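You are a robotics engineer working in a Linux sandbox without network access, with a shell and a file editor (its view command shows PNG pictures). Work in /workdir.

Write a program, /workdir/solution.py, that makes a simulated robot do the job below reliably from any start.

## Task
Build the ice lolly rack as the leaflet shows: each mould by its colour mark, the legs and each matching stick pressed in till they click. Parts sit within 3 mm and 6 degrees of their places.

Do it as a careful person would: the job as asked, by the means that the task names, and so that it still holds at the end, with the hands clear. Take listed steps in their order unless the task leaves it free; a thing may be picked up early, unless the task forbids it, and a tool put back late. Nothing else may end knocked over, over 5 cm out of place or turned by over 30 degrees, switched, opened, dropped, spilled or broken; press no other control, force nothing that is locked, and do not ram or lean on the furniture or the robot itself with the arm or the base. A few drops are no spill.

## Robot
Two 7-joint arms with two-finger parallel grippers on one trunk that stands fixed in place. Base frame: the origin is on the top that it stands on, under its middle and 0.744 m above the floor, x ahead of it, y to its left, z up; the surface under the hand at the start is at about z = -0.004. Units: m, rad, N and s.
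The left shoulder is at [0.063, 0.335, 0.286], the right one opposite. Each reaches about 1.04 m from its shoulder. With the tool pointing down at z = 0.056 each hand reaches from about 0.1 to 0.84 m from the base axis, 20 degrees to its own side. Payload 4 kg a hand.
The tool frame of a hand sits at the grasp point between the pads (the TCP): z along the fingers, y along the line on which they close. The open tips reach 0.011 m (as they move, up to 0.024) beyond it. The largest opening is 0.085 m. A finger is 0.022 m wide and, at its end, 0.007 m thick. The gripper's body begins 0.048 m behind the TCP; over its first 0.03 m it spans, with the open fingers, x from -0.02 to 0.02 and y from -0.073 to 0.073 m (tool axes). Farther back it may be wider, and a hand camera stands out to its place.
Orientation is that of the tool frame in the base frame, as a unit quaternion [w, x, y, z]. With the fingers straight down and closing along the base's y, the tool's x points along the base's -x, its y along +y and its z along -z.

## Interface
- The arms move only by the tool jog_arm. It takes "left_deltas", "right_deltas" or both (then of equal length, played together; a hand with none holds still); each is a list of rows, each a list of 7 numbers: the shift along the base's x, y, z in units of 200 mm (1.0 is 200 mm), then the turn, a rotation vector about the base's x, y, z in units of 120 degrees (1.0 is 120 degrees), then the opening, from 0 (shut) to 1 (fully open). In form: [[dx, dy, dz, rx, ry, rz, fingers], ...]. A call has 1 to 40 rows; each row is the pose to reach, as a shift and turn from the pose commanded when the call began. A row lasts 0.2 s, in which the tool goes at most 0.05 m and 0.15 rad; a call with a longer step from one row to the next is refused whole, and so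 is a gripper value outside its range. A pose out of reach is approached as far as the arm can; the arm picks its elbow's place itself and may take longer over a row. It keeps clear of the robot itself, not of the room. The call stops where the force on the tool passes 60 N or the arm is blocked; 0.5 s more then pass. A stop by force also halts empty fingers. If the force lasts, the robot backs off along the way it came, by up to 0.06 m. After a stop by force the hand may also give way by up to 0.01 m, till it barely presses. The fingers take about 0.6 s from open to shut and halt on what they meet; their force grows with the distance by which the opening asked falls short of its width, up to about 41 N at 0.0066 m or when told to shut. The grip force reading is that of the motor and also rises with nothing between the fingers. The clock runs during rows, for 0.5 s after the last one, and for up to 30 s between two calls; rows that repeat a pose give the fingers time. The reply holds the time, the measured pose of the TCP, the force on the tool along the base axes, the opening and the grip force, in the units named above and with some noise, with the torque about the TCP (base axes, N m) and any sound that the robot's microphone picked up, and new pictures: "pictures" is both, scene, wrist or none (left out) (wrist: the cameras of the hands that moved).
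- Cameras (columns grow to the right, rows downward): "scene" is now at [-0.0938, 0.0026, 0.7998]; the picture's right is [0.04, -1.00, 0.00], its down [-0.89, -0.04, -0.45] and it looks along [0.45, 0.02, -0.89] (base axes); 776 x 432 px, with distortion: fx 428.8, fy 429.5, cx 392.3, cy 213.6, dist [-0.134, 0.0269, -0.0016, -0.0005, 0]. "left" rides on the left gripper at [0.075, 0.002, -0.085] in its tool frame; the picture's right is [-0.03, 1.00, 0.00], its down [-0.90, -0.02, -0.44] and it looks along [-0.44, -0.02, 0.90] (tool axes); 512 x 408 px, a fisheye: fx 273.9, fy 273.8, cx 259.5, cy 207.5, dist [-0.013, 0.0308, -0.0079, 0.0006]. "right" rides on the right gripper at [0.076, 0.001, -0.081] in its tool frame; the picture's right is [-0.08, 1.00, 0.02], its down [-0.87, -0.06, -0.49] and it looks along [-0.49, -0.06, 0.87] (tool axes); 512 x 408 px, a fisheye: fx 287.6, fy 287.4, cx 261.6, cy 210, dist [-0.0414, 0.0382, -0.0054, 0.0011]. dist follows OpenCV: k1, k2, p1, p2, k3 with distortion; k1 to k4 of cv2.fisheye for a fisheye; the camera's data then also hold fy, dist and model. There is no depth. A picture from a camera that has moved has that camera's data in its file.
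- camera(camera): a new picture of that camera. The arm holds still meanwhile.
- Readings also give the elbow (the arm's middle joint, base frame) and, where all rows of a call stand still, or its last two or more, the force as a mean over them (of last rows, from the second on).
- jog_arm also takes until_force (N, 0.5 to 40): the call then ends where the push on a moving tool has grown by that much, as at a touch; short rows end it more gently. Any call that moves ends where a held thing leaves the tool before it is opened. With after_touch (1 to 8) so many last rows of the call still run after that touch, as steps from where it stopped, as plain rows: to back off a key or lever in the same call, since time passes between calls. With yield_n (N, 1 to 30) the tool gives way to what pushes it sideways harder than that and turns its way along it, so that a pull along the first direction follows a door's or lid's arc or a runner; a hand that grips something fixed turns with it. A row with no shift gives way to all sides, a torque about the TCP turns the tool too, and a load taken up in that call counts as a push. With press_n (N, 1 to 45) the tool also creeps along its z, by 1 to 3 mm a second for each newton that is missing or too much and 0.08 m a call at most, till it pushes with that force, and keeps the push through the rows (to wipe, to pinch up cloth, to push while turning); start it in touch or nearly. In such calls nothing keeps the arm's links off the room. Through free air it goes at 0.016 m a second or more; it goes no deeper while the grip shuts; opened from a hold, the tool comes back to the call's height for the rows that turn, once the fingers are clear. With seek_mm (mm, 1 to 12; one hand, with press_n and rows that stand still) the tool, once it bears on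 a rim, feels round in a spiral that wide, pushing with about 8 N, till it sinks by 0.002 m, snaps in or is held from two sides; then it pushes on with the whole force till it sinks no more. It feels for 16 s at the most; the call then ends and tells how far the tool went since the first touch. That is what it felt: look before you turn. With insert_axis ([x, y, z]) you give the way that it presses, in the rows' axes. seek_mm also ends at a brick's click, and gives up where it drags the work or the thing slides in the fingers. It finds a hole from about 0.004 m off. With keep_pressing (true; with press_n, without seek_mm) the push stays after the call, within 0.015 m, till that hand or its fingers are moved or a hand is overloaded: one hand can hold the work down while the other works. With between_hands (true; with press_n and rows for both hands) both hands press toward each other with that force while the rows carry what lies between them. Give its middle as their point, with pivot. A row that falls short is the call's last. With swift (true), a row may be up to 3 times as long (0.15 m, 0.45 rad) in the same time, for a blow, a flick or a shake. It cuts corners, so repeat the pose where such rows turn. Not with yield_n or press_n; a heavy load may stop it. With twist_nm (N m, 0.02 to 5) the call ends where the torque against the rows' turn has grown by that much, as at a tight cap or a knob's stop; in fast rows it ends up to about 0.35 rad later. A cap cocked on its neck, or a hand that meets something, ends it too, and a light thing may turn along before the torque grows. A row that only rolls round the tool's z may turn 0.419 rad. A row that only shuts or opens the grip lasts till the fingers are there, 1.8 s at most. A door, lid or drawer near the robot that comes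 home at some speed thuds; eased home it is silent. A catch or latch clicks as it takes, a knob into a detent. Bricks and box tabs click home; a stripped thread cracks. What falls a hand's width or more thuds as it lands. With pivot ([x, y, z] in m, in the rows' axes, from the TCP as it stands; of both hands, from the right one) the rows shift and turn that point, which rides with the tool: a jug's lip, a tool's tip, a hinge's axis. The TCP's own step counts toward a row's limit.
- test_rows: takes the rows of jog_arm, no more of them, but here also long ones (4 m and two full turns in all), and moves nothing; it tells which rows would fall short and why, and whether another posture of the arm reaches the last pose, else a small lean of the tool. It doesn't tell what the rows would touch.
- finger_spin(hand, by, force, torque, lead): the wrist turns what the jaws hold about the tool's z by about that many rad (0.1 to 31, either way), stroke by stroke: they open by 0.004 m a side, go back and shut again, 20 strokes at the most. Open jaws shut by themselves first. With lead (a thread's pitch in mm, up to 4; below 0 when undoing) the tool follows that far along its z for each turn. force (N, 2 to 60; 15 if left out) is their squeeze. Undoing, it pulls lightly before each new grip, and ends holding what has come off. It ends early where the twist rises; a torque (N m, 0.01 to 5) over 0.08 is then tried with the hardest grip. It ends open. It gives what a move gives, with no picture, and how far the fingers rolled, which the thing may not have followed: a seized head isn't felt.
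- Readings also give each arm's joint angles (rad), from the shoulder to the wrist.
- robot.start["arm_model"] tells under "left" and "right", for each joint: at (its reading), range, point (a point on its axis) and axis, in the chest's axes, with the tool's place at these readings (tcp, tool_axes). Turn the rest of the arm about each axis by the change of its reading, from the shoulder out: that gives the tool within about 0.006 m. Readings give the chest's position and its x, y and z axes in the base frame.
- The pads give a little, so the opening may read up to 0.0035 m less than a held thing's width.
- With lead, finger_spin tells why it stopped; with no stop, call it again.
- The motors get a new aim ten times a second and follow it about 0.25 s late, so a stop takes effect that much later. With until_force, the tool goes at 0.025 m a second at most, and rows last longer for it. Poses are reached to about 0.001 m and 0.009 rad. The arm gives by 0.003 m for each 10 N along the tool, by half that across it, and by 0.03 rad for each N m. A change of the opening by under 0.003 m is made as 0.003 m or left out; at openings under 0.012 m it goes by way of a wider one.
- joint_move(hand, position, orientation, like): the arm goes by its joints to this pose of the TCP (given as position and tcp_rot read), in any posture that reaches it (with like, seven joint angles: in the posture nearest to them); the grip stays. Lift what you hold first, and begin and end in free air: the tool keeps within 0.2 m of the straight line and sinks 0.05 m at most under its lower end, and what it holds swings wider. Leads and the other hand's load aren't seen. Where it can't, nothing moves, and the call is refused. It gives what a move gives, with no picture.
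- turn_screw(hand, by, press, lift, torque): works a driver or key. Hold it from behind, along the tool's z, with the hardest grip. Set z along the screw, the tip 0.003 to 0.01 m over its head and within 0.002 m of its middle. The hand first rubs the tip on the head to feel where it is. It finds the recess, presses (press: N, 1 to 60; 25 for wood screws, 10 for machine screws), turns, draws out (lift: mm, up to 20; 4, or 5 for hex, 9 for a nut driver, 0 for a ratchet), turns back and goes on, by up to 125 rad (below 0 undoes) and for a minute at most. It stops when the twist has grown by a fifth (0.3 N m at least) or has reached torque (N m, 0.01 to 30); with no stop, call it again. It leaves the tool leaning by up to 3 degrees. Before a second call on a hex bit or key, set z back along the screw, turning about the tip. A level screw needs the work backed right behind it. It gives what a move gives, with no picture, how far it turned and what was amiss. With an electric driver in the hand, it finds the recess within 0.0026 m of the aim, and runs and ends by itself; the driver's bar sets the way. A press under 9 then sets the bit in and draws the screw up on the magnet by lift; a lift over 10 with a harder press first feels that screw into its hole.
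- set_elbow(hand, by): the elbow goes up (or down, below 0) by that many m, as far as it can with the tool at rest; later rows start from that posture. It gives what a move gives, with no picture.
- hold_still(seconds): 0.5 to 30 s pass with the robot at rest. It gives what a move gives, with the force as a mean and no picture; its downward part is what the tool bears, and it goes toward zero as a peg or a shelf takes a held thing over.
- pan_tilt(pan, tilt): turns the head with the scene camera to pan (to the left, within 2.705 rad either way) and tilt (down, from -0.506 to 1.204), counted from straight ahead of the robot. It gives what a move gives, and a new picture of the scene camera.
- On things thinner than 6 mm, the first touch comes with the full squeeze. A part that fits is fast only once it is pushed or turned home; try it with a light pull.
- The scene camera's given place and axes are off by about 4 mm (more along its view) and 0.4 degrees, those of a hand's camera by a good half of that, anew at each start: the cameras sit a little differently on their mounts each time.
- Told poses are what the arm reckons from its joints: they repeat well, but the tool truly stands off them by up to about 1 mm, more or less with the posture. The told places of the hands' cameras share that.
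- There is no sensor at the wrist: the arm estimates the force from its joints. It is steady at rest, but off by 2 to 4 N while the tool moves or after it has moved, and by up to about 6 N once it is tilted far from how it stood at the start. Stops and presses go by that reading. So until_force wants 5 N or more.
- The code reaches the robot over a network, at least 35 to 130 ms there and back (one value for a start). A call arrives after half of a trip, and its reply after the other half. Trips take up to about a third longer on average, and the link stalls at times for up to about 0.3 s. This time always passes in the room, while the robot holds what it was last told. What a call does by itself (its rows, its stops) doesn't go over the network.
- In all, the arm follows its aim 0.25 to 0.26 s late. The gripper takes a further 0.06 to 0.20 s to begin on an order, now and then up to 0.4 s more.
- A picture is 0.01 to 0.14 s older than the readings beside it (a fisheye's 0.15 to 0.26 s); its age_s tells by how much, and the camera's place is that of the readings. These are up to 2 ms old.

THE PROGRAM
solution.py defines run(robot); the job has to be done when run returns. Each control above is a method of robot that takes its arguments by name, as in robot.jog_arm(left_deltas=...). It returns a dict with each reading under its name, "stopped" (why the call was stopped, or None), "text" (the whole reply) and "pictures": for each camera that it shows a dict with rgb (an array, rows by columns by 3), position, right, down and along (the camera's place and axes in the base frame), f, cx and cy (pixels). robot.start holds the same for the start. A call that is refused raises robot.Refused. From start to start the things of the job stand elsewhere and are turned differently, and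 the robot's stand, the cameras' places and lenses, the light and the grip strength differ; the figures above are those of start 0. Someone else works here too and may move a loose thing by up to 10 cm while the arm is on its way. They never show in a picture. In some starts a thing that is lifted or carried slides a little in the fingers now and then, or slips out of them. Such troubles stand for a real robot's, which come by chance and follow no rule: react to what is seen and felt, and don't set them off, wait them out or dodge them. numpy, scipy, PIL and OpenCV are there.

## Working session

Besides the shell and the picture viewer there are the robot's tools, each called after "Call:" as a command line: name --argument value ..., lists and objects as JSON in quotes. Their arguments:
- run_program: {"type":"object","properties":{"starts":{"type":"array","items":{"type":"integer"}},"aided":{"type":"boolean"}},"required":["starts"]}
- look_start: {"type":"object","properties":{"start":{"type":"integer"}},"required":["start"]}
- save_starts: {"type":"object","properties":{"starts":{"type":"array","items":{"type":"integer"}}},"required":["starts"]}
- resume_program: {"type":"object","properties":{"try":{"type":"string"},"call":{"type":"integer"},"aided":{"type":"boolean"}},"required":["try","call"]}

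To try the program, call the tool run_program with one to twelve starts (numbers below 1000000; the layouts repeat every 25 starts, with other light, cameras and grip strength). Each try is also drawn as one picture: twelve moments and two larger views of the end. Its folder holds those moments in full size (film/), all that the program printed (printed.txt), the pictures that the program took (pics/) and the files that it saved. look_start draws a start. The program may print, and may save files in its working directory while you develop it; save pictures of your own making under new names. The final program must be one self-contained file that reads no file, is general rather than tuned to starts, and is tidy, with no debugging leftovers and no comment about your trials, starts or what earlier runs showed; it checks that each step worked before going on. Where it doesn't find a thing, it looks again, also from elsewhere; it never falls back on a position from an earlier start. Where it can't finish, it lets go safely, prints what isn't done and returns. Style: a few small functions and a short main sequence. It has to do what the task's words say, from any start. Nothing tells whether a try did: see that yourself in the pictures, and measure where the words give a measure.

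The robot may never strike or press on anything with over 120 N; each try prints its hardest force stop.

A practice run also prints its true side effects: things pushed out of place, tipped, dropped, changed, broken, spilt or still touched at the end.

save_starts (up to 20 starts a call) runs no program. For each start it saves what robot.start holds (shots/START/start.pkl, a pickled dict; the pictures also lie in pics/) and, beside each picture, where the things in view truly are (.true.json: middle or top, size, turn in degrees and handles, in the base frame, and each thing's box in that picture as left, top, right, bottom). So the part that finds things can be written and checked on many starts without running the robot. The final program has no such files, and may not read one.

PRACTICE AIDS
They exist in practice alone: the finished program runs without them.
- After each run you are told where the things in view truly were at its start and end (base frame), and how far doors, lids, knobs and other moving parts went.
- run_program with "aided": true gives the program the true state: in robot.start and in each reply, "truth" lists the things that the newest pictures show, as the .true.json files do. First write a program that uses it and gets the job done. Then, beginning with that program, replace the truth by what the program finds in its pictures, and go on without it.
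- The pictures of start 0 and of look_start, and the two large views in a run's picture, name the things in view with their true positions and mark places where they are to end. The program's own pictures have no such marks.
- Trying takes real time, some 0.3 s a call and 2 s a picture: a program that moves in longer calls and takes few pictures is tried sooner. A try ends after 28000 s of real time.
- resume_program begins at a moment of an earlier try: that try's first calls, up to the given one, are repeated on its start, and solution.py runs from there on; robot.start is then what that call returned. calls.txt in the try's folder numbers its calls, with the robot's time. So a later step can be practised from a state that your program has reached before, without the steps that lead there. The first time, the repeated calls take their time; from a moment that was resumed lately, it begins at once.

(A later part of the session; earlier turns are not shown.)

```bash
cd /workdir && cat p4_*.py p5_*.py
```

```text
# ---------------------------------------------------------------- the arms

OPEN = 0.085
PLAY = 10 * MM          # by which the fingers open wider than what they take
HIGH = 0.30             # the TCP's height when it passes over everything
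LINKS = (0.421, 0.314)  # the upper arm and the forearm
WRIST = 0.31            # behind the TCP
CAMERA = (0.07, 0, -0.1)
REACH = (0.25, 0.72)    # of the wrist from the shoulder
NOD = 2.02              # how far the wrist bends
COLUMN = 0.15           # how near wrist and camera may come to the post of an arm
TOO_HARD = 12           # the strain of a pose, or cost of a grip, that is not tried


class Hand:
    """One arm: its readings, its moves, its camera and what it holds."""

    def __init__(self, robot, name):
        self.robot, self.name, self.reply = robot, name, robot.start
        self.side = 1 if name == "left" else -1
        self.shoulder = np.add(robot.start["chest position"], robot.start["arm_model"][name]["point"][1])
        self.aim, self.jaws = self.tool, OPEN
        self.camera_error = np.zeros(3)
        self.bound = -np.inf        # the least y that leaves room for the other hand
        self.part = self.hold = self.purpose = None
        self.clicked = False

    @property
    def tool(self):
        quaternion = np.roll(self.reply[self.name + "_tcp_rot"], -1)
        return pose(self.reply[self.name + "_position"], Rotation.from_quat(quaternion).as_rotvec())

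    @property
    def opening(self):
        return self.reply[self.name + "_opening"]

    @property
    def joints(self):
        return self.reply[self.name + "_joint angles"]

    def wrist(self, tool):
        return apply(tool, (0, 0, -WRIST)) - self.shoulder

    def posture(self, tool):
        """The tool's lean from the vertical, and its twist from the camera facing away from the shoulder."""
        axis = np.array([tool[1, 2], -tool[0, 2], 0])
        lean = unit(axis) * np.arctan2(norm(axis), -tool[2, 2])
        return lean, wrap(bearing((pose(turn=-lean) @ tool)[:, 0]) - bearing(tool[:3, 3] - self.shoulder))

    def upright_joints(self, tool):
        """The joint angles for a pose, with the whole arm in one upright plane."""
        (upper, lower), wrist = LINKS, self.wrist(tool)
        bend = np.arccos(np.clip((wrist @ wrist - upper ** 2 - lower ** 2) / (2 * upper * lower), -1, 1))
        stoop = np.arccos(unit(wrist)[2]) - np.arctan2(lower * np.sin(bend), upper + lower * np.cos(bend))
        nod = np.pi - np.arctan2(tool[:2, 2] @ unit(wrist[:2]), -tool[2, 2]) - stoop - bend
        return np.array([-self.side * bearing(wrist), stoop, 0, bend, 0, nod, -self.side * self.posture(tool)[1]])

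    def strain(self, tool, rise=0.0):
        """How awkward a pose, and the way up from it, is for the arm; it grows steeply out of reach."""
        near, far = norm(self.wrist(tool)), norm(self.wrist(raised(tool, rise)))
        nod, twist = np.abs(self.upright_joints(raised(tool, rise))[5:])
        x, y, _ = apply(tool, ((0, 0, -WRIST), CAMERA)).T
        posts = np.hypot(x - self.shoulder[0], np.abs(y) - abs(self.shoulder[1])).min()
        beyond = max(0, COLUMN - posts, self.bound - y.min(), REACH[0] - near, far - REACH[1],
                     (twist - 2.8) / 5, (nod - NOD) / 5)
        wound = max(0, twist - 2.2) * (1 if self.name == "left" else 4)
        return 0.1 * twist + wound + 40 * max(0, far + 0.04 - REACH[1]) + 2000 * beyond

    def arrived(self, goal):
        """Takes in the readings after a move; tells whether it reached the goal."""
        shift, turn = change(self.tool, goal)
        reached = not self.reply["stopped"] and norm(shift) < 2.5 * MM and norm(turn) < 0.03
        self.aim = between(goal, self.tool, 0.3 if reached else 1)
        self.clicked |= any(sound in str(self.reply.get("heard")) for sound in ("snap", "click"))
        if self.part:
            self.part.frame = self.tool @ self.hold
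            if self.opening < 1.5 * MM:
                part, self.part = self.part, None
                part.dropped = not self.clicked
                if self.clicked:
                    part.built, part.frame = True, part.place
                raise Failed(f"the {part.name} slipped out of the fingers")
        return reached

    def play(self, frames, **options):
        """Plays one row for each pose; tells whether the last one was reached."""
        changes = [change(self.aim, frame) for frame in frames]
        rows = [np.hstack([shift / 0.2, turn / np.radians(120), self.jaws / OPEN]).tolist() for shift, turn in changes]
        self.reply = self.robot.jog_arm(**{self.name + "_deltas": rows}, **options)
        return self.arrived(frames[-1])

    def swing(self, tool):
        """Goes by the joints, with the whole arm in one upright plane; tells whether it could."""
        quaternion = np.roll(Rotation.from_matrix(tool[:3, :3]).as_quat(), 1)
        try:
            self.reply = self.robot.joint_move(hand=self.name, position=tool[:3, 3].tolist(),
                                               orientation=quaternion.tolist(), like=self.upright_joints(tool).tolist())
        except self.robot.Refused:
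            return False
        return self.arrived(tool)

    def tip(self, goal):
        """Tips the tool far up or down, by the joints where it can, so that the wrist does not flip."""
        for tool in [between(self.aim, goal, share) for share in (0.25, 0.5, 0.75, 1)]:
            if not self.swing(tool):
                self.go(tool)

    def unwind(self):
        """Brings the arm, however it stands, into an upright plane, with the wrist clear of its stops."""
        at, twist = self.aim[:3, 3], np.clip(-self.side * self.joints[6], -2, 2)
        self.swing(downward(at, bearing(at - self.shoulder) + twist))

    def lift_elbow(self):
        """Brings the elbow back up if it has swung out to a side; the right one has a wall beside it."""
        elbow, wrist = self.reply[self.name + "_elbow"] - self.shoulder, self.wrist(self.tool)
        leftward = norm(elbow[:2]) * np.sin(bearing(elbow) - bearing(wrist))
        if abs(self.joints[2]) > 1.2 or abs(leftward) > 0.06 or (self.name == "right" and leftward < -0.025):
            if self.aim[2, 3] < HIGH - 0.01 or not self.swing(self.aim):
                self.reply = self.robot.set_elbow(hand=self.name, by=0.1)

    def follow(self, goals, stride=0.045, **options):
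        """Goes straight from goal to goal; tells whether it got to the end."""
        frames = []
        for start, goal in zip([self.aim] + goals, goals):
            shift, turn = change(start, goal)
            count = int(max(norm(shift) / stride, norm(turn) / 0.14)) + 1
            frames += [between(start, goal, (k + 1) / count) for k in range(count)]
        return all(self.play([*stretch, stretch[-1]], **options) for stretch in np.array_split(frames, len(frames) // 39 + 1))

    def go(self, *goals):
        """Moves through free air."""
        if self.follow(list(goals)):
            return
        if self.reply["stopped"] or apart(self.tool, goals[-1]) > 0.02 or not self.follow([goals[-1]]):
            raise Failed(f"the {self.name} arm did not get where it should")

    def feel(self, goal, slowly=0.018):
        """Goes on, the last of the way slowly, till the goal or a touch that is felt twice; gives the way that is left."""
        for _ in range(2):
            way = apart(self.aim, goal)
            near = way < slowly + 3 * MM or self.follow([between(goal, self.aim, slowly / way)], 5 * MM, until_force=8)
            if near and self.follow([goal], max(MM, slowly / 35), until_force=6):
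                break
        return apart(self.tool, goal)

    def rub(self, goal):
        """Aims at a pose while the tool bears on something; gives how far it stays above it."""
        self.play([between(self.aim, goal, 0.5), goal, goal])
        self.aim = goal
        return self.tool[2, 3] - goal[2, 3]

    def overhead(self, tool, height):
        """The pose at that height, or as high as the arm reaches there."""
        high = raised(tool, height - tool[2, 3])
        while high[2, 3] > tool[2, 3] and (norm(self.wrist(high)) > REACH[1] or self.upright_joints(high)[5] > NOD):
            high = raised(high, -min(3 * MM, high[2, 3] - tool[2, 3]))
        return high

    def rise(self):
        if self.aim[2, 3] < HIGH - 0.01:
            self.go(self.overhead(self.aim, HIGH))

    def travel(self, goal, height=HIGH):
        """Up, across and down; it bends round the arm's own column and unwinds the wrist."""
        if norm(self.wrist(goal)) > REACH[1] + 6 * MM:
            raise Failed(f"the {self.name} arm does not reach that far")
        start, end = self.aim[:3, 3] - self.shoulder, goal[:3, 3] - self.shoulder
        (lean, twist), (end_lean, end_twist) = self.posture(self.aim), self.posture(goal)
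        joint = -self.side * self.joints[6]
        yaw, end_yaw = bearing(start) + joint + wrap(twist - joint), bearing(end) + end_twist
        length = norm((end - start)[:2])
        count = int(max(length / 0.036, (norm(end_lean - lean) + abs(end_yaw - yaw)) / 0.135)) + 1
        path = []
        for share in np.linspace(0, 1, count + 1):
            at = (start + (end - start) * share)[:2]
            berth = min(0.3, norm(start[:2]) + share * length / 2, norm(end[:2]) + (1 - share) * length / 2)
            at = np.append(self.shoulder[:2] + unit(at) * max(norm(at), berth), 0)
            frame = pose(at, lean + (end_lean - lean) * share) @ downward((0, 0, 0), yaw + (end_yaw - yaw) * share)
            path.append(self.overhead(frame, np.interp(share, (0, 1), np.maximum(height, (self.aim[2, 3], goal[2, 3])))))
        for stretch in np.array_split(path, len(path) // 13 + 1):
            self.go(*stretch)
            self.lift_elbow()
        self.go(goal)

    def set_jaws(self, opening):
        self.jaws = min(opening, OPEN)
        self.play([self.aim] * 3)

    def press(self, force, **options):
        self.play([self.aim] * 10, press_n=force, insert_axis=[0, 0, -1], **options)

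    def release(self):
        self.part = None
        self.set_jaws(self.opening + PLAY)
        self.go(self.overhead(self.aim, self.aim[2, 3] + 0.06))

    def look(self):
        self.play([self.aim], pictures="wrist")
        return self.corrected(View(self.reply["pictures"][self.name], self.tool, self.opening))

    def corrected(self, view):
        view.frame = pose(-view.tool[:3, :3] @ self.camera_error) @ view.told
        return view

    def calibrate(self, views):
        """Finds how the camera sits on its bracket from where it sees the open fingers' pads."""
        pads = Shape(1, rims=[ring(25, 37, z, (1, -9.7), 4) for z in (-42.6, 42.6)])
        for view in views:
            view.frame = inv(view.tool) @ view.told
            view.hide_behind([])
        match = fit(pads, pose(turn=(np.pi / 2, 0, 0)), views, "dark", (0.004, 0.004, 0.004, 0, 0, 0, 0),
                    (14, 10, 8, 6, 4, 3, 2, 2))
        self.camera_error = match.frame[:3, 3]
        for view in views:
            self.corrected(view)
# ---------------------------------------------------------------- finding things

SIZES = np.arange(0.92, 1.09, 0.02)
ROOM = (0.17, 0.57)     # behind the leaflet's foot and right of its middle, before a wall may come
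ASIDE = {"left": 0.8, "right": 0.42}        # how far from the base a hand can wait
HOVER = 0.215           # the TCP's height over the table for a close look
NUDGED = (0.003, 0.003, 0, 0, 0, 0.03)      # how far the rack may have shifted and turned since it was seen


class Scene:
    """The two hands, and the things that they have found."""

    def __init__(self, robot):
        self.robot = robot
        self.hands = self.left, self.right = Hand(robot, "left"), Hand(robot, "right")
        self.things, self.legs, self.moulds, self.sticks = [], [], [], []
        self.table, self.middle = -0.004, np.array([0.33, 0, 0])
        self.chance = np.random.default_rng(0)

    @property
    def parts(self):
        """The parts in the leaflet's order."""
        return self.legs and self.legs + [self.plate] + self.moulds + self.sticks

    @property
    def free_hands(self):
        return [hand for hand in self.hands if not hand.part]

    def others(self, *these):
        return [thing for thing in self.things if thing.frame is not None and thing not in these]

    def clearance(self, shape, frame, *these):
        """The distance from a shape to the nearest thing but these."""
        points = apply(frame, shape.points)
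        low, high = points.min(0) - 0.03, points.max(0) + 0.03
        return min((thing.gap(shape, frame) for thing in self.others(*these)
                    if (thing.corners.max(0) > low).all() and (thing.corners.min(0) < high).all()), default=1)

    def indoors(self, points, margin=0.0):
        """The points, drawn in to keep that margin from the walls."""
        low, high = (-9, margin - ROOM[1], -9), (ROOM[0] - margin, 9, 9)
        return apply(self.room, np.clip(apply(inv(self.room), points), low, high))

    def nearest_hand(self, at):
        return min(self.hands, key=lambda hand: bool(hand.part) + norm(at[:2] - hand.shoulder[:2]))

    def approach(self, hand, tool):
        """Sends the other hand out of the way, and this one to the pose."""
        other = self.right if hand is self.left else self.left
        aside = max(other.side * frame[1, 3] for frame in (tool, hand.aim, pose(self.middle))) + 0.4
        aside = min(aside, other.side * self.middle[1] + ASIDE[other.name])
        if other.side * other.aim[1, 3] < aside - 0.05 or other.aim[2, 3] < HIGH - 0.01:
            other.travel(downward((0.33, other.side * max(aside, 0.2), HIGH + 0.03), 0))
        shift, turn = change(hand.aim, tool)
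        if norm(shift[:2]) < 0.05 and norm(turn) < 0.4:
            hand.go(tool)
        else:
            hand.travel(tool)

    def look_at(self, hand, at, twist, back):
        """A view of a spot from that side and that far back, as near as the arm and the room allow."""
        yaw = bearing(at - hand.shoulder) + twist
        spot = self.indoors(apply(level((*at[:2], self.table), yaw), (back, 0, 0)), 0.13)
        out = np.maximum(spot[:2], (0.12, hand.bound + 0.07)) - hand.shoulder[:2]
        spot[:2] = hand.shoulder[:2] + unit(out) * np.clip(norm(out), 0.24, 0.62)
        tool = raised(downward(spot, bearing(out) + np.clip(wrap(yaw - bearing(out)), -2.3, 2.3)), HOVER)
        while tool[2, 3] < HIGH and self.clearance(gripper(OPEN), tool) < 0.025:
            tool = raised(tool, 0.02)
        if not hand.part:
            hand.rise()
            hand.jaws = OPEN
        self.approach(hand, tool)
        return hand.look()

    def circle(self, hand, at, count=3, back=0.06):
        twists = np.linspace(-2, 2, count) + self.chance.uniform(-0.3, 0.3)
        return [self.look_at(hand, at, twist, back) for twist in twists]

    def sweep(self):
        """Views of the table on both sides of the base."""
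        return [view for hand in self.hands for view in self.circle(hand, self.middle + (0.02, hand.side * 0.32, 0), 5, 0.14)]

    def screened(self, views, *these):
        """The views, with all but these things blanked out."""
        for view in views:
            view.hide_behind([(gripper(view.opening), view.tool)] + [(t.bulk, t.frame) for t in self.others(*these)])
        return views

    def likeliest(self, thing, views, area, may_have_fallen=False):
        """How surely a thing shows in the area (from 1 up it counts as seen), and where; not where its like is known to be."""
        def vacant(frame):
            return all(norm(apply(frame, thing.centre) - apply(other.frame, other.centre)) > 0.03
                       for other in self.others(thing) if other in self.parts and other.look.channel == thing.look.channel)

        self.robot.hold_still(seconds=0.5)      # keeps the link to the robot alive through a long search
        look, views = thing.look, self.screened(views, thing)
        match, coloured = recognise(look, views, area, self.table, vacant), look.cue in HUES
        for fallen in thing.fallen if may_have_fallen and match.support < look.enough + 0.22 else ():
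            rival = recognise(fallen, views, around(match.frame[:3, 3], 0.08) if coloured else area, self.table, vacant)
            if rival.support > (1.3 if coloured else 1) * match.support:
                look, match = fallen, rival
        return vacant(match.frame) * match.support / look.enough, match.frame

    def find(self, thing, views, area):
        sureness, frame = self.likeliest(thing, views, area)
        thing.frame = frame if sureness >= 1 else None
        return sureness >= 1

    def find_pair(self, mould, stick, views):
        """Finds the two parts of a colour; the one that shows better gets its place first."""
        areas = {mould: self.beside_base(0.62, 0.15), stick: self.beside_base(0.05, 0.8)}
        for part in sorted(areas, key=lambda part: -self.likeliest(part, views, areas[part])[0]):
            self.find(part, views, areas[part])

    def find_legs(self, views):
        """Finds the legs; the one nearer to the base is to go first, into the socket where it is less in the way."""
        for leg in self.legs:
            self.find(leg, views, self.beside_base(-0.1, 0.55))
        frames = sorted((leg.frame for leg in self.legs), key=lambda frame: np.inf if frame is None else frame[1, 3])
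        self.legs = sorted(self.legs, key=lambda leg: (self.covered(leg), leg.place[1, 3]))
        for leg, frame in zip(self.legs, frames):
            leg.frame = frame

    def covered(self, part):
        """Whether the plate lies over a leg's socket."""
        return part in self.legs and self.plate.frame is not None and self.plate.gap(part.bulk, part.place) < 8 * MM

    def nearby(self, thing, views, slack, axes=np.eye(3)):
        """How surely a thing shows close to its known pose, and where."""
        look = thing.fallen[0] if thing.fallen and not thing.stands else thing.close or thing.look
        match = fit(look.shape, thing.frame, self.screened(views, thing), look.channel, (*slack, 0),
                    (10, 8, 6, 4, 3, 2, 2), axes)
        return match.support / look.enough, match.frame

    def check(self, thing, views, *freedom):
        """Corrects a thing's pose from close views; tells whether it is seen there."""
        sureness, frame = self.nearby(thing, views, *freedom)
        if sureness >= 1:
            self.shift(thing, frame @ inv(thing.frame))
        return sureness >= 1

    def shift(self, thing, by):
        """Moves a thing's pose, with all that is built onto it."""
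        thing.frame = by @ thing.frame
        for part in self.parts:
            if part.built and part.anchor is thing:
                self.shift(part, by)

    def beside_base(self, right, left):
        return (0.05, self.middle[0] + 0.35), (self.middle[1] - right, self.middle[1] + left)

    def search(self, part):
        """Looks for a part round its last place and, unless it is surely there, round the likeliest place on the table."""
        def look_round(at):
            views.extend(self.circle(self.nearest_hand(at), at))
            finds.extend((*self.likeliest(part, views[-3:], around(at, reach), True), reach) for reach in (0.04, 0.16))

        views, finds = [], []
        if part.frame is not None:
            look_round(part.frame[:3, 3])
        if all(sureness < 1.25 for sureness, _, _ in finds):
            views += self.sweep()
            self.refresh(part, views)
            look_round(self.likeliest(part, views, self.beside_base(0.62, 0.8), True)[1][:3, 3])
        sureness, frame, _ = max(finds, key=lambda find: find[0] - find[2])
        if sureness < 1:
            raise Failed(f"the {part.name} is not to be seen")
        part.frame, part.dropped = frame, False

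    def refresh(self, part, views):
        """Finds where the other loose things are now; a leg that does not show standing has toppled."""
        for thing in self.others(part, *(hand.part for hand in self.hands)):
            if not thing.built:
                here = self.nearby(thing, views, NUDGED)
                there = self.likeliest(thing, views, around(thing.frame[:3, 3], 0.12))
                sureness, frame = there if there[0] > 1.1 * here[0] else here
                if sureness >= 1 or thing in self.legs:
                    thing.frame = frame if sureness >= 1 else None

    def find_rack(self):
        """Looks from all round where the rack stands, by its base or, once that is on, its plate; gives the views."""
        top = self.plate if self.plate.built else self.base
        at = top.frame[:3, 3]
        views = self.circle(self.nearest_hand(at), at)
        if self.check(top, views, NUDGED):
            return views
        look = replace(top.look, rests=[moved_to(top.frame, at * (0, 0, 1))], tilt=0)
        views = self.screened(views, *(thing for thing in self.things if thing.built))
        rough = recognise(look, views, around(at, 0.13), 0).frame
        guesses = [raised(rough, at[2] - rough[2, 3]) @ pose((x * MM, 0, 0)) for x in range(-15, 16, 3)]
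        match = max((fit(look.shape, guess, views, look.channel, (*NUDGED, 0)) for guess in guesses),
                    key=lambda match: match.support)
        if match.support < 0.7 * look.enough:
            raise Failed("the rack is not to be seen")
        self.shift(self.base, match.frame @ inv(top.frame))
        return views

    def measure_base(self, views, reach):
        """Finds the base, and from it the table's height; gives the size of the set."""
        self.things = []
        views, area, slack = self.screened(views), around(self.middle, reach), (0.01, 0.01, 0.01, 0, 0, 0.1, 0.03)
        matches = [fit(look.shape, recognise(look, views, area, self.table).frame, views, look.channel, slack, (4, 3, 2, 2))
                   for look in (make_base(size).look for size in SIZES)]
        size, match = max(zip(SIZES, matches), key=lambda pair: pair[1].support)
        size *= norm(match.frame[:3, 0])
        self.base = make_base(size)
        if match.support < self.base.look.enough:
            raise Failed("the base is not to be seen")
        self.base.frame = level(match.frame[:3, 3], bearing(match.frame[:, 0]))
        self.table = self.base.corners[:, 2].min()
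        self.middle = np.append(self.base.frame[:2, 3], self.table)
        self.left.bound = self.middle[1] - ASIDE["right"] + 0.17
        self.things = [self.base]
        return size

    def map_ground(self, views):
        """Notes for spots all over the table how far it is bare around them."""
        evidence = Evidence(self.screened(views), "plain", self.beside_base(0.6, 0.7), 4 * MM, 0)
        layer = evidence.layer(round(self.table / evidence.step))
        bare = (layer < 0) & (cv2.blur(layer, (3, 3)) > np.median(layer) - 0.2)
        self.bare = cv2.distanceTransform(bare.astype(np.uint8), cv2.DIST_L2, 5)[::3, ::3].ravel() * evidence.step
        self.spots = np.array(list(product(evidence.xs[::3], evidence.ys[::3], [self.table])))

    def free_spot(self, part, hands):
        """A bare place on the table, clear of all other things, that these hands reach."""
        things = self.others(part) + [replace(self.site, frame=self.site.place)]
        room = np.min([thing.bulk.distance(apply(inv(thing.frame), self.spots + (0, 0, z))) - z / 3
                       for thing in things for z in (0.02, 0.06)] + [self.bare], axis=0)
        reach = np.array([norm((self.spots - hand.shoulder)[:, :2], axis=1) for hand in hands])
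        fair = ((reach > 0.28) & (reach < 0.64)).all(0) & (norm(self.indoors(self.spots, 0.12) - self.spots, axis=1) < MM)
        fair &= (self.spots[:, :2] > (0.16, hands[-1].bound + 0.1)).all(1)
        worth = np.minimum(room, 0.05 + room / 5) + 0.03 * hands[0].side * self.spots[:, 1]
        return self.spots[np.argmax(np.where(fair, worth, -1))]

    def overview(self):
        """Views of the whole table from high up, by which the cameras are also set right."""
        views = []
        for hand, spots in ((self.left, (0.45, 0.15)), (self.right, (-0.3, -0.05))):
            hand.unwind()
            hand.jaws = OPEN
            for y, twist in zip(spots, self.chance.uniform(-0.3, 0.3) + np.array([0, hand.side])):
                self.approach(hand, downward((0.38, y, HIGH + 0.02), twist))
                views.append(hand.look())
            hand.calibrate(views[-2:])
        return views

    def survey(self):
        """Finds the leaflet, the base in front of it, the two stands and as many of the parts as are in sight."""
        views, leaflet = self.overview(), make_leaflet()
        if not self.find(leaflet, views, ((0.3, 0.8), (-0.5, 0.5))):
            raise Failed("the leaflet is not to be seen")
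        self.room = level(leaflet.frame[:3, 3], bearing(leaflet.frame[:, 0]))
        self.middle = apply(self.room, (-0.18, 0, 0))
        self.measure_base(views, 0.13)
        self.things.append(leaflet)
        views += self.circle(self.nearest_hand(self.middle), self.middle) + self.sweep()
        size = self.measure_base(views, 0.03)
        stands = make_stand("stick stand", size, 70, (6, 16), 0), make_stand("mould stand", size, 44, (25, 44), 60)
        self.site, self.plate = make_site(size, self.base), make_plate(size, self.base)
        self.legs = [make_leg(size, self.base, socket) for socket in SOCKETS]
        self.moulds = [make_mould(size, self.plate, colour) for colour in HUES]
        self.sticks = [make_stick(size, mould, colour) for mould, colour in zip(self.moulds, HUES)]
        self.things += [leaflet, *stands, *self.parts]
        self.find(stands[0], views, self.beside_base(-0.15, 0.55))
        self.find(stands[1], views, self.beside_base(0.55, -0.15))
        self.find(self.plate, views, self.beside_base(0.55, 0))
        self.find_legs(views)
        for mould, stick in zip(self.moulds, self.sticks):
            self.find_pair(mould, stick, views)
        self.map_ground(views)
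```

```bash
cd /workdir && cat p6_*.py
```

```text
# ---------------------------------------------------------------- choosing a grip

SKIM = 14 * MM          # by which a part is lifted before it is drawn out sideways
DRAG = 5                # the cost of dragging a part first
CARRY = {"left": 2, "right": 2.4}   # the cost of a grip that only serves to lay a part down elsewhere


@dataclass
class Grip:
    """A way to take a part: the tool's pose, the width between the pads, and how bad a way it is."""

    hand: Hand
    tool: np.ndarray
    width: float
    cost: float
    purpose: str            # what can be done with the part then: "seat", "pass", "carry" or "drag"
    out: np.ndarray = None  # the move after which the part can be lifted freely


def by_tips(tips, width):
    return tips @ pose((0, 0, -tip_reach(width)))


def seating_pose(hand, part, hold):
    """The tool's pose when the part sits in its place, the easier way round."""
    return min((part.place @ level((0, 0, 0), turn) @ inv(hold) for turn in part.turns),
               key=lambda tool: hand.strain(tool, part.hover))


def top_grips(part, hands):
    """Ways to take a standing part so that it can be put straight in, or else nearer to the other hand."""
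    for hand, flip, pitch, roll in product(hands, (0, np.pi), np.arange(-3, 4) * 0.17, (0, -0.12, 0.12)):
        tips = pose((0, 0, part.tips + 11 * MM * abs(pitch)), (roll, pitch, 0)) @ downward((0, 0, 0), flip)
        hold = inv(by_tips(tips, part.width))
        tool = part.frame @ inv(hold)
        cost = abs(pitch) + 5 * abs(roll)
        seating = hand.strain(seating_pose(hand, part, squared(hold)), part.hover)
        crossing = max(0, hand.side * (part.place[1, 3] - tool[1, 3]))
        yield Grip(hand, tool, part.width, cost + seating + 3 * crossing, "seat")
        yield Grip(hand, tool, part.width, cost + 3 * CARRY[hand.name], "carry")


def face_pinches(part, hands):
    """Ways to take a slab that stands or leans on any edge by its faces."""
    edges = [part.frame @ twin for twin in part.fallen[0].twins if part.bulk.angular and tilt_of(part.frame @ twin) < 1]
    spots = list(product((0, -0.03, 0.03), [0], (-0.012, -0.005)))
    turns = list(product((0, -0.25, 0.25), np.arange(-3, 4) * 0.22, [0]))
    for hand, edge, spot, turn, flip in product(hands, edges, spots, turns, (0, np.pi)):
        tool = by_tips(edge @ pose(spot, turn) @ downward((0, 0, 0), flip), part.width)
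        cost = np.pi - tilt_of(tool) + 2 * abs(turn[0]) + 10 * abs(spot[0]) + 120 * (0.012 + spot[2])
        yield Grip(hand, tool, part.width, cost + (3 if part.stands else 1) * CARRY[hand.name], "carry")


def waists(part):
    """Level frames across a lying part, with its width there and a cost, where it would not slide out of a pinch."""
    whole, axis = apply(part.frame, part.bulk.samples[:, 0]), part.frame[:3, 2]
    pieces = [whole] + [whole[part.bulk.owner == tab] for tab in part.tabs]
    skews = (0, np.pi / 2) if part.bulk.angular else np.arange(-5, 7) * np.pi / 12
    for points, skew, along in product(pieces, skews, np.arange(-91, 50, 5) * MM):
        line = level(part.frame[:3, 3], bearing(axis) + skew) @ pose((along, 0, 0))
        x, y, z = apply(inv(line), points).T
        core, padded = np.abs(x) < 5 * MM, np.abs(x) < 13 * MM
        if core.sum() < 8 or np.ptp(y[padded]) > min(np.ptp(y[core]) + 5 * MM, OPEN - 2 * MM):
            continue
        low, high = y[padded].min(), y[padded].max()
        heights = [z[padded & (np.abs(y - side) < MM)].mean() for side in (low, high)]
        cost = 0.3 * bool(skew) + (np.ptp(heights) / 0.012) ** 2
        cost += 100 * (0.026 - np.ptp(x[padded]) + high - low - np.ptp(y[core]))
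        yield line @ pose((0, (low + high) / 2, min(heights))), high - low, cost, None if skew or points is not whole else along


def pinches(part, hands):
    """Ways to pinch a lying part from above."""
    floor, (first, last) = part.corners[:, 2].min(), part.passing
    for (waist, width, cost, along), pitch, depth in product(waists(part), np.arange(-3, 4) * 0.22, (0.01, 0.004)):
        tips = raised(waist, max(-depth, floor + (1.5 + 11 * abs(pitch)) * MM - waist[2, 3]))
        if tips[2, 3] > waist[2, 3] + 5 * MM * abs(pitch):
            continue
        cost += abs(pitch) + 120 * (0.01 + tips[2, 3] - waist[2, 3])
        for hand, flip in product(hands, (0, np.pi)):
            tool = by_tips(tips @ pose(turn=(0, pitch, 0)) @ downward((0, 0, 0), flip), width)
            dip = -tool[:3, 2] @ part.frame[:3, 2]
            passes = hand.name == "left" and not flip and -0.36 < dip < 0.26 and along and first <= along <= last
            extra = 3 * max(dip, 0) + 20 * abs(along - (first + last) / 2) if passes else CARRY[hand.name]
            yield Grip(hand, tool, width, cost + extra, "pass" if passes else "carry")


def brim_pinches(part, hands):
    """Ways to pinch a lying part's brim by its faces, for which no room is needed beside it."""
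    axis = part.frame[:3, 2]
    hub = level(part.frame[:3, 3], bearing(axis)) @ pose(turn=(0, tilt_of(part.frame) - np.pi / 2, 0))
    for hand, flip, pitch in product(hands if part.brim else (), (-np.pi / 2, np.pi / 2), np.arange(-3, 4) * 0.22):
        tips = hub @ downward((-MM, 0, 0), flip) @ pose(turn=(0, pitch, 0)) @ pose((0, 0, -part.brim * (1 + 0.7 * abs(pitch))))
        yield Grip(hand, by_tips(tips, part.brim), part.brim, 0.9 + abs(pitch) + CARRY[hand.name], "carry")


def presses(part, hands, cost):
    """Ways to bring the shut fingers just over a lying part, to drag it."""
    offsets = part.bulk.points[::len(part.bulk.points) // 8] - part.centre
    turns = list(product(np.arange(8) * np.pi / 4, (0, -0.4, 0.4)))
    for hand, offset, share, height, (yaw, pitch) in product(hands, offsets, (0.1, 0.6), (0.01, 0.02), turns):
        tips = raised(downward(apply(part.frame, part.centre + share * offset), yaw), height) @ pose(turn=(0, pitch, 0))
        yield Grip(hand, by_tips(tips, 0), 0, cost + share + abs(pitch) + 20 * height, "drag")


def squared(hold):
    """The hold after the pads have turned the part square to them and centred it."""
    axis = max(hold[:3, :3].T, key=lambda axis: abs(axis[1]))
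    hold = pose(turn=np.cross(axis, (0, np.sign(axis[1]), 0))) @ hold
    return moved_to(hold, hold[:3, 3] * (1, 0, 1))


def backed_off(tool, by):
    """The tool that much higher, on the steepest way that lies in the plane of its pads."""
    way = (0, 0, 1) - tool[:3, 1] * tool[2, 1]
    return pose(by * way / way[2]) @ tool


def tightness(gap):
    return 2 * max(0, 1 - gap / (5 * MM)) ** 2


def crowding(scene, tool, width, *these):
    """How near the gripper comes on its way down to the table, the walls and all things but these."""
    shape = gripper(min(width + PLAY, OPEN))
    points = apply(tool, shape.points)
    overhang, gap = norm(scene.indoors(points) - points, axis=1).max(), 1
    for by in (0, 0.025, 0.05, 0.08):
        gap = min(gap, scene.clearance(shape, backed_off(tool, by), *these))
        if gap < -1.5 * MM or overhang > 0.03 or points[:, 2].min() < scene.table - 3 * MM:
            return np.inf
    return tightness(gap) + 50 * overhang


def ways_out(scene, part):
    """Moves, with their costs, that draw a part out from under whatever is over it."""
    def gap(frame):
        return scene.clearance(part.bulk, frame, part)

    def free(frame):
        return all(gap(raised(frame, by)) > 6 * MM for by in np.arange(0.01, 0.12, 0.01))

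    lifted = raised(part.frame, SKIM)
    if part.stands or free(lifted):
        return [(0, raised(pose(), SKIM))]
    ways = []
    for heading, curve in product(np.arange(12) * np.pi / 6, (0, -20, 20)):
        cost = 0.02 * abs(curve)
        for far in np.arange(0.01, 0.13, 0.01):
            at = apply(level(lifted[:3, 3], heading), (far, 0, 0))
            frame = moved_to(level((0, 0, 0), curve * far) @ lifted, at)
            cost += 0.05 + 0.2 * tightness(gap(frame))
            if free(frame):
                ways.append((cost, frame @ inv(part.frame)))
                break
    return sorted(ways, key=lambda way: way[0])[:12]


def cheapest(scene, part, grips, ways):
    """The grip, with a way out, that costs least; one like a grip that has been tried costs more."""
    best = Grip(None, None, 0, TOO_HARD, None)
    for grip in sorted(grips, key=lambda grip: grip.cost):
        if grip.cost >= best.cost:
            break
        repeats = sum(norm(tool - grip.tool) < 0.4 and apart(tool, grip.tool) < 8 * MM for tool in part.tried)
        grip.cost += grip.hand.strain(grip.tool, 0.09) + repeats / 2
        if grip.cost < best.cost:
            grip.cost += crowding(scene, grip.tool, grip.width)
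        for cost, out in ways:
            for share in (1, 0.33, 0.67):
                if 0 < cost < best.cost - grip.cost:
                    tool = between(raised(part.frame, SKIM), out @ part.frame, share) @ inv(part.frame) @ grip.tool
                    cost += (grip.hand.strain(tool, 0.15) + crowding(scene, tool, grip.width - PLAY, part)) / 2
            if cost < best.cost - grip.cost:
                best = replace(grip, cost=grip.cost + cost, out=out)
    return best


def best_grip(scene, part, hands):
    kinds = [top_grips, face_pinches] if part.stands else [pinches, brim_pinches, face_pinches]
    return cheapest(scene, part, [grip for kind in kinds for grip in kind(part, hands)], ways_out(scene, part))


def best_drag(scene, part, hands):
    """The best way to drag a lying part to where it is easier to take."""
    frame, ways = part.frame, []
    for heading, far in product(np.arange(8) * np.pi / 4, (0.03, 0.06)):
        part.frame = pose((far * np.cos(heading), far * np.sin(heading), 0)) @ frame
        gap = min(scene.clearance(part.bulk, raised(between(frame, part.frame, share), 5 * MM), part) for share in (0.5, 1))
        ways.append((best_grip(scene, part, hands).cost + tightness(gap) + 20 * far, part.frame @ inv(frame)))
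    part.frame, (cost, out) = frame, min(ways, key=lambda way: way[0])
    return cheapest(scene, part, presses(part, hands, DRAG + cost / 2), [(0.01, out)])


def chosen_grip(scene, part):
    grip = best_grip(scene, part, scene.free_hands)
    if grip.cost > DRAG and not part.stands:
        grip = min(grip, best_drag(scene, part, scene.free_hands), key=lambda grip: grip.cost)
    if grip.hand is None:
        raise Failed(f"there is no room to take the {part.name}")
    return grip
```

```bash
cd /workdir && cat p7_*.py
```

```text
# ---------------------------------------------------------------- the job

TRIES = 10
MEETING = np.array([0.44, -0.19, 0.39])     # where one hand passes a part to the other


def still_there(scene, part, views):
    tilt = part.look.tilt / 3 if part.stands else 0.05
    return scene.check(part, views, (0.005, 0.005, 0.001, tilt, tilt, 0.15))


def inspect(scene, part):
    """Takes a close look at a part from two sides; if it is not there, searches for it, and for what else has moved."""
    if part.frame is not None:
        grip, at = best_grip(scene, part, scene.free_hands), part.frame[:3, 3]
        if grip.hand:
            twist = grip.hand.posture(grip.tool)[1]
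            views = [scene.look_at(grip.hand, at, twist - np.copysign(off, twist), 0) for off in (1.5, 0)]
            if still_there(scene, part, views):
                return
    last = part.frame
    scene.search(part)
    strayed = last is not None and not part.tried and apart(last, part.frame) > 0.015
    if strayed or not best_grip(scene, part, scene.free_hands).hand:
        scene.refresh(part, scene.sweep())


def grasp(part, grip):
    """Comes down on the part, shuts the fingers and checks that they have it."""
    hand = grip.hand
    part.tried.append(grip.tool)
    hand.clicked = False
    hand.set_jaws(grip.width + PLAY)
    if hand.feel(grip.tool) > 6 * MM:
        raise Failed(f"something is in the way to the {part.name}")
    if hand.reply["stopped"]:
        hand.go(raised(hand.aim, 1.5 * MM))
    hand.set_jaws(0)
    if not max(2 * MM, part.stands * grip.width / 2) < hand.opening < grip.width + 8 * MM:
        hand.set_jaws(grip.width + PLAY)
        raise Failed(f"the fingers missed the {part.name}")
    hand.part, hand.hold = part, inv(hand.tool) @ part.frame
    hand.purpose = grip.purpose if abs(hand.opening - grip.width) < 4 * MM else "carry"
    if hand.purpose != "carry":
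        hand.hold = squared(hand.hold)


def draw_out(hand, goal):
    """Lifts the held part a little and takes it to that pose; lets go if it is caught."""
    part = hand.part
    tools = [between(raised(part.frame, SKIM), goal, share) @ inv(hand.hold) for share in np.linspace(0, 1, 5)]
    hand.follow(tools, 4 * MM, until_force=10)
    if apart(part.frame, goal) > 6 * MM:
        hand.release()
        raise Failed(f"the {part.name} is caught")


def drag(part, grip):
    """Presses on the part with shut fingers and pulls it along."""
    hand = grip.hand
    part.tried.append(grip.tool)
    hand.set_jaws(0)
    hand.feel(raised(grip.tool, -0.028), 0.03)
    hand.follow([grip.out @ hand.aim], 3 * MM, press_n=6, insert_axis=[0, 0, -1])
    part.frame = grip.out @ part.frame


def pick(scene, part):
    """Takes a part from the table after a close look at it; gives the hand that has it."""
    for hand in scene.hands:
        if hand.part and part is not scene.plate:
            lay_down(scene, hand)
    inspect(scene, part)
    grip = chosen_grip(scene, part)
    hand = grip.hand
    scene.approach(hand, backed_off(grip.tool, apart(grip.tool, hand.overhead(grip.tool, scene.table + HOVER))))
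    if grip.purpose == "drag":
        drag(part, grip)
        raise Failed(f"the {part.name} had to be dragged into the open")
    grasp(part, grip)
    if not part.stands:
        draw_out(hand, grip.out @ part.frame)
    if not part.wedged:
        hand.follow([raised(hand.aim, 0.07)], 0.015)
        hand.rise()
    return hand


def resting_pose(scene, hand):
    """The tool's pose that sets its part on a free place; what does not stand is to lie flat and suit the left hand."""
    part = hand.part
    if part is scene.plate:
        return part.tried[-1]
    on_end = not part.stands and np.ptp(part.corners[:, 2]) > 0.075
    tool = downward((0, 0, 0), bearing(hand.aim[:, 0])) @ pose(turn=(0.35, 0, 0)) if on_end else hand.aim
    laid = replace(part, frame=tool @ hand.hold)
    spot = scene.free_spot(part, [hand] if part.stands else [hand, scene.left])
    low, high = laid.corners.min(0), laid.corners.max(0)
    outward = bearing(spot - scene.left.shoulder) - bearing(laid.frame[:, 2])
    centred = pose(-np.append((low + high)[:2] / 2, low[2])) @ tool
    return min((level(spot, outward + turn) @ centred for turn in (0, -1.5, 1.5)),
               key=lambda tool: hand.strain(tool) + crowding(scene, raised(tool, 5 * MM), hand.opening))


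def lay_down(scene, hand):
    """Puts down what the hand holds, and looks how it has come to rest."""
    part, tool = hand.part, resting_pose(scene, hand)
    scene.approach(hand, raised(tool, 0.03))
    hand.feel(raised(tool, -3 * MM if part.stands else 3 * MM))
    hand.release()
    scene.search(part)


def take_over(scene, part):
    """The right hand takes the upright part from the left one, and backs away with it or without."""
    left, right = scene.hands
    right.travel(raised(chosen_grip(scene, part).tool, 0.07))
    try:
        if part not in scene.legs and not still_there(scene, part, [right.look()]):
            raise Failed(f"the {part.name} has turned in the fingers")
        grip = chosen_grip(scene, part)
        right.go(backed_off(grip.tool, 0.05))
        grasp(part, grip)
        left.part = None
        left.set_jaws(left.opening + 0.02)
    finally:
        clear = raised(right.aim, 0 if right.part else max(0, MEETING[2] + 0.08 - right.aim[2, 3]))
        right.go(clear, pose(np.append(left.tool[:2, 2], 0) * 0.12) @ clear)


def hand_over(scene):
    """The left hand turns its part upright for the right one; if that fails, the part is to be laid down."""
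    left, right = scene.hands
    outward, upright = bearing(MEETING - left.shoulder), inv(left.hold)
    ready = downward(apply(level(MEETING, outward), (-0.14, 0, -0.06)), outward)
    offered = level(MEETING, outward) @ pose(turn=(0.25, 0, 0)) @ level((0, 0, 0), -bearing(upright[:, 2])) @ upright
    left.purpose, right.jaws = "carry", OPEN
    if left.aim[1, 3] < ready[1, 3]:
        left.travel(ready)
    right.travel(downward(right.shoulder + (0.25, 0, 0.2), 0))
    left.travel(ready)
    try:
        left.tip(offered)
        take_over(scene, left.part)
    finally:
        left.tip(ready)


def holder(scene, part):
    return next((hand for hand in scene.hands if hand.part is part), None)


def fetch(scene, part):
    """Gets a part into a hand so that it can be seated; gives that hand."""
    for _ in range(7):
        hand = holder(scene, part)
        if hand is None:
            pick(scene, part)
        elif hand.purpose == "seat":
            return hand
        elif hand.purpose == "pass":
            hand_over(scene)
        else:
            lay_down(scene, hand)
    raise Failed(f"the {part.name} cannot be stood up")


def line_up(scene, hand):
    """Holds the part beside its place and looks at both, then over it; gives the tool's pose that seats it."""
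    part, above = hand.part, hand.part.hover
    tool = seating_pose(hand, part, hand.hold)
    scene.approach(hand, moved_to(tool, apply(level(tool[:3, 3], bearing(tool[:, 0])), (-0.03, 0.022, above))))
    views = [hand.look()]
    if part not in scene.legs:      # seen edge-on, a leg does not show how it sits in the fingers
        scene.check(part, views, (0.0007, 0.0003, 0.006, 0, part.look.tilt, 0), hand.tool[:3, :3])
        hand.hold = inv(hand.tool) @ part.frame
    if not scene.check(part.anchor, views, NUDGED) and part is not scene.plate:
        scene.find_rack()
    tool = seating_pose(hand, part, hand.hold)
    scene.approach(hand, raised(tool, above))
    return tool


def leaning(hand, tool, end, lean, along, height, across=0):
    """The tool's pose that leans the leg to one end; at offsets of 0, that corner is a little way into the socket."""
    half, _, foot = -hand.part.bulk.points.min(0)
    pivot = hand.hold @ pose((end * half, 0, 6 * MM - foot))
    return tool @ pivot @ pose((end * along, across, hand.part.entry - 6 * MM + height), (0, end * lean, 0)) @ inv(pivot)


def slot_in(hand, tool):
    """Rubs one corner of the leg across the socket till it drops in, slides it to the end and rights the leg."""
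    end = min((1, -1), key=lambda end: hand.strain(leaning(hand, tool, end, 0.3, 0, 0)))
    corner_at = partial(leaning, hand, tool, end, 0.3, -0.01)
    across, *strokes = np.arange(4, -9, -1.5) * MM
    hand.go(corner_at(0.05, across))
    height = hand.feel(corner_at(-4 * MM, across), 0.04) - 4 * MM
    if height > -2 * MM:
        if not any(hand.rub(corner_at(height - 2.5 * MM, stroke)) < 1.2 * MM for stroke in strokes):
            raise Failed("the leg does not go in")
        height, across = height - 6 * MM, apply(inv(tool @ hand.hold) @ hand.part.frame, (0, 0, -0.1))[1]
        hand.feel(corner_at(height, across))
    for lean, along in ((0.15, -6 * MM), (0.15, 1.5 * MM), (0, 1.5 * MM)):
        hand.follow([leaning(hand, tool, end, lean, along, height, across)], 1.5 * MM, until_force=12)
    if tilt_of(hand.part.frame) > 0.03 and not hand.clicked:
        raise Failed("the leg jams")


def lower_in(hand, tool):
    """Lowers the held part into its place; where it bears on a rim, feels round for the way in."""
    part = hand.part
    short = hand.feel(raised(tool, -0.012), 0.054 if part.clicks else 0.026) - 0.012
    if short < -0.01 and not hand.clicked:
        raise Failed(f"nothing bears the {part.name}")
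    on_rim = not (hand.clicked or 0.01 < short < 0.05) if part.clicks else short > 6 * MM
    if on_rim:
        hand.press(10, seek_mm=5)
    if hand.tool[2, 3] - tool[2, 3] > max(part.entry - 0.015, 6 * MM):
        raise Failed(f"the {part.name} does not go in")


def press_home(hand):
    """Presses harder and harder till the part clicks, and eases off."""
    for force in (18, 30, 45):
        if not hand.clicked:
            hand.press(force)
    hand.press(1)


def sits_well(scene, hand, part):
    """Looks whether a part that does not click stands square in its place."""
    hand.jaws = OPEN
    hand.go(hand.overhead(hand.aim, scene.table + HOVER))
    views, tilt = [hand.look()], part.look.tilt / 3
    if part.anchor is scene.plate:
        scene.check(part.anchor, views, NUDGED)
    seen = scene.check(part, views, (0.003, 0.003, 0.1 * tilt, tilt, tilt, 0.1))
    shift, turn = change(part.place, part.frame)
    return seen and norm(shift) < 5 * MM and abs(wrap(turn[2], np.pi)) < 0.08 and tilt_of(part.frame) < 0.03


def build_in(scene, part):
    """Fetches a part, puts it in its place, lets go and checks that it sits."""
    if part is scene.plate:
        scene.find_rack()
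    hand = fetch(scene, part)
    if scene.covered(part):
        fetch(scene, scene.plate)
    part.offers += 1
    if part.offers % 2 == 0:        # should it not go in this time either, it is to be taken anew
        hand.purpose = "carry"
    if part.wedged:
        hand.press(10, seek_mm=5)
    else:
        (slot_in if part in scene.legs else lower_in)(hand, line_up(scene, hand))
    if part.clicks:
        press_home(hand)
    part.built, part.frame = hand.clicked, part.place
    hand.release()
    part.built = hand.clicked if part.clicks else sits_well(scene, hand, part)
    if not part.built:
        raise Failed(f"the {part.name} did not go home")


def skew_of(stick):
    """By how much a stick, and its mould with it, is turned against the hole in the plate."""
    return wrap(bearing(stick.frame[:, 0]) - bearing(stick.anchor.place[:, 0]), np.pi)


def square_up(scene):
    """Looks over the finished rack, and turns back a mould that has turned in its hole."""
    views = scene.find_rack()
    for stick in scene.sticks:
        scene.check(stick, views, (0.002, 0.002, 0, 0, 0, 0.15))
    stick = max(scene.sticks, key=lambda stick: abs(skew_of(stick)))
    if abs(skew_of(stick)) > 0.06:
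        grip, back = chosen_grip(scene, stick), level((0, 0, 0), np.clip(-skew_of(stick), -0.08, 0.08))
        scene.approach(grip.hand, backed_off(grip.tool, 0.06))
        grasp(stick, grip)
        grip.hand.follow([stick.frame @ back @ inv(grip.hand.hold)])
        grip.hand.release()
        raise Failed(f"the {stick.anchor.name} had turned in its hole")


def hemmed_in(scene, part, piece):
    """Whether a loose part lies where that piece goes, or would be hard to take afterwards."""
    gap = part.gap(piece.bulk, piece.place)
    if not 8 * MM < gap < 0.08:
        return gap < 0.08
    before = best_grip(scene, part, scene.hands)
    scene.things.append(replace(piece, frame=piece.place))
    after = best_grip(scene, part, scene.hands)
    scene.things.pop()
    return after.cost > max(before.cost + 0.5, 3.5)


def in_way(scene, part, piece):
    """Whether a loose part has to be moved before that piece is lifted and built in."""
    caught = part.stands and piece is scene.plate and piece.frame is not None and any(
        part.gap(piece.bulk, raised(piece.frame, by)) < 3 * MM for by in np.arange(0, 0.1, 0.02))
    return caught or hemmed_in(scene, part, scene.site if part.stands or piece is scene.plate else piece)


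def make_room(scene, piece):
    """Moves away what is in the way of a leg or the plate."""
    for part in scene.moulds + scene.sticks:
        if part.frame is not None and in_way(scene, part, scene.plate if scene.covered(piece) else piece):
            if best_grip(scene, part, scene.free_hands).hand:
                lay_down(scene, pick(scene, part))


def attempt(scene, step, *arguments, done=lambda: False):
    """Does a step; where it fails, finds what has been dropped and does the step again."""
    for remaining in reversed(range(TRIES)):
        try:
            for hand in scene.hands:
                hand.rise()
            for part in scene.parts:
                if part.dropped:
                    scene.search(part)
            return None if done() else step(scene, *arguments)
        except (Failed, scene.robot.Refused) as trouble:
            if not remaining:
                raise
            print(f"{trouble}; trying again")


def withdraw(scene, hand):
    """Puts down what the hand still holds, at a free place or else right below, and lifts it clear."""
    with suppress(Failed, hand.robot.Refused):
        if hand.part:
            lay_down(scene, hand)
    with suppress(Failed, hand.robot.Refused):
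        if hand.part:
            hand.feel(raised(hand.aim, scene.table - hand.part.corners[:, 2].min()))
            hand.release()
        hand.rise()


def run(robot):
    scene = Scene(robot)
    try:
        attempt(scene, Scene.survey)
        for part in scene.parts:
            if not scene.plate.built:
                attempt(scene, make_room, part)
            attempt(scene, build_in, part, done=lambda: part.built)
        attempt(scene, square_up)
    except (Failed, robot.Refused) as trouble:
        missing = [part.name for part in scene.parts if not part.built] if scene.parts else ["all parts"]
        print(f"stopped, as {trouble}; still to be built in: {', '.join(missing) or 'nothing'}")
    for hand in scene.hands:
        withdraw(scene, hand)
```

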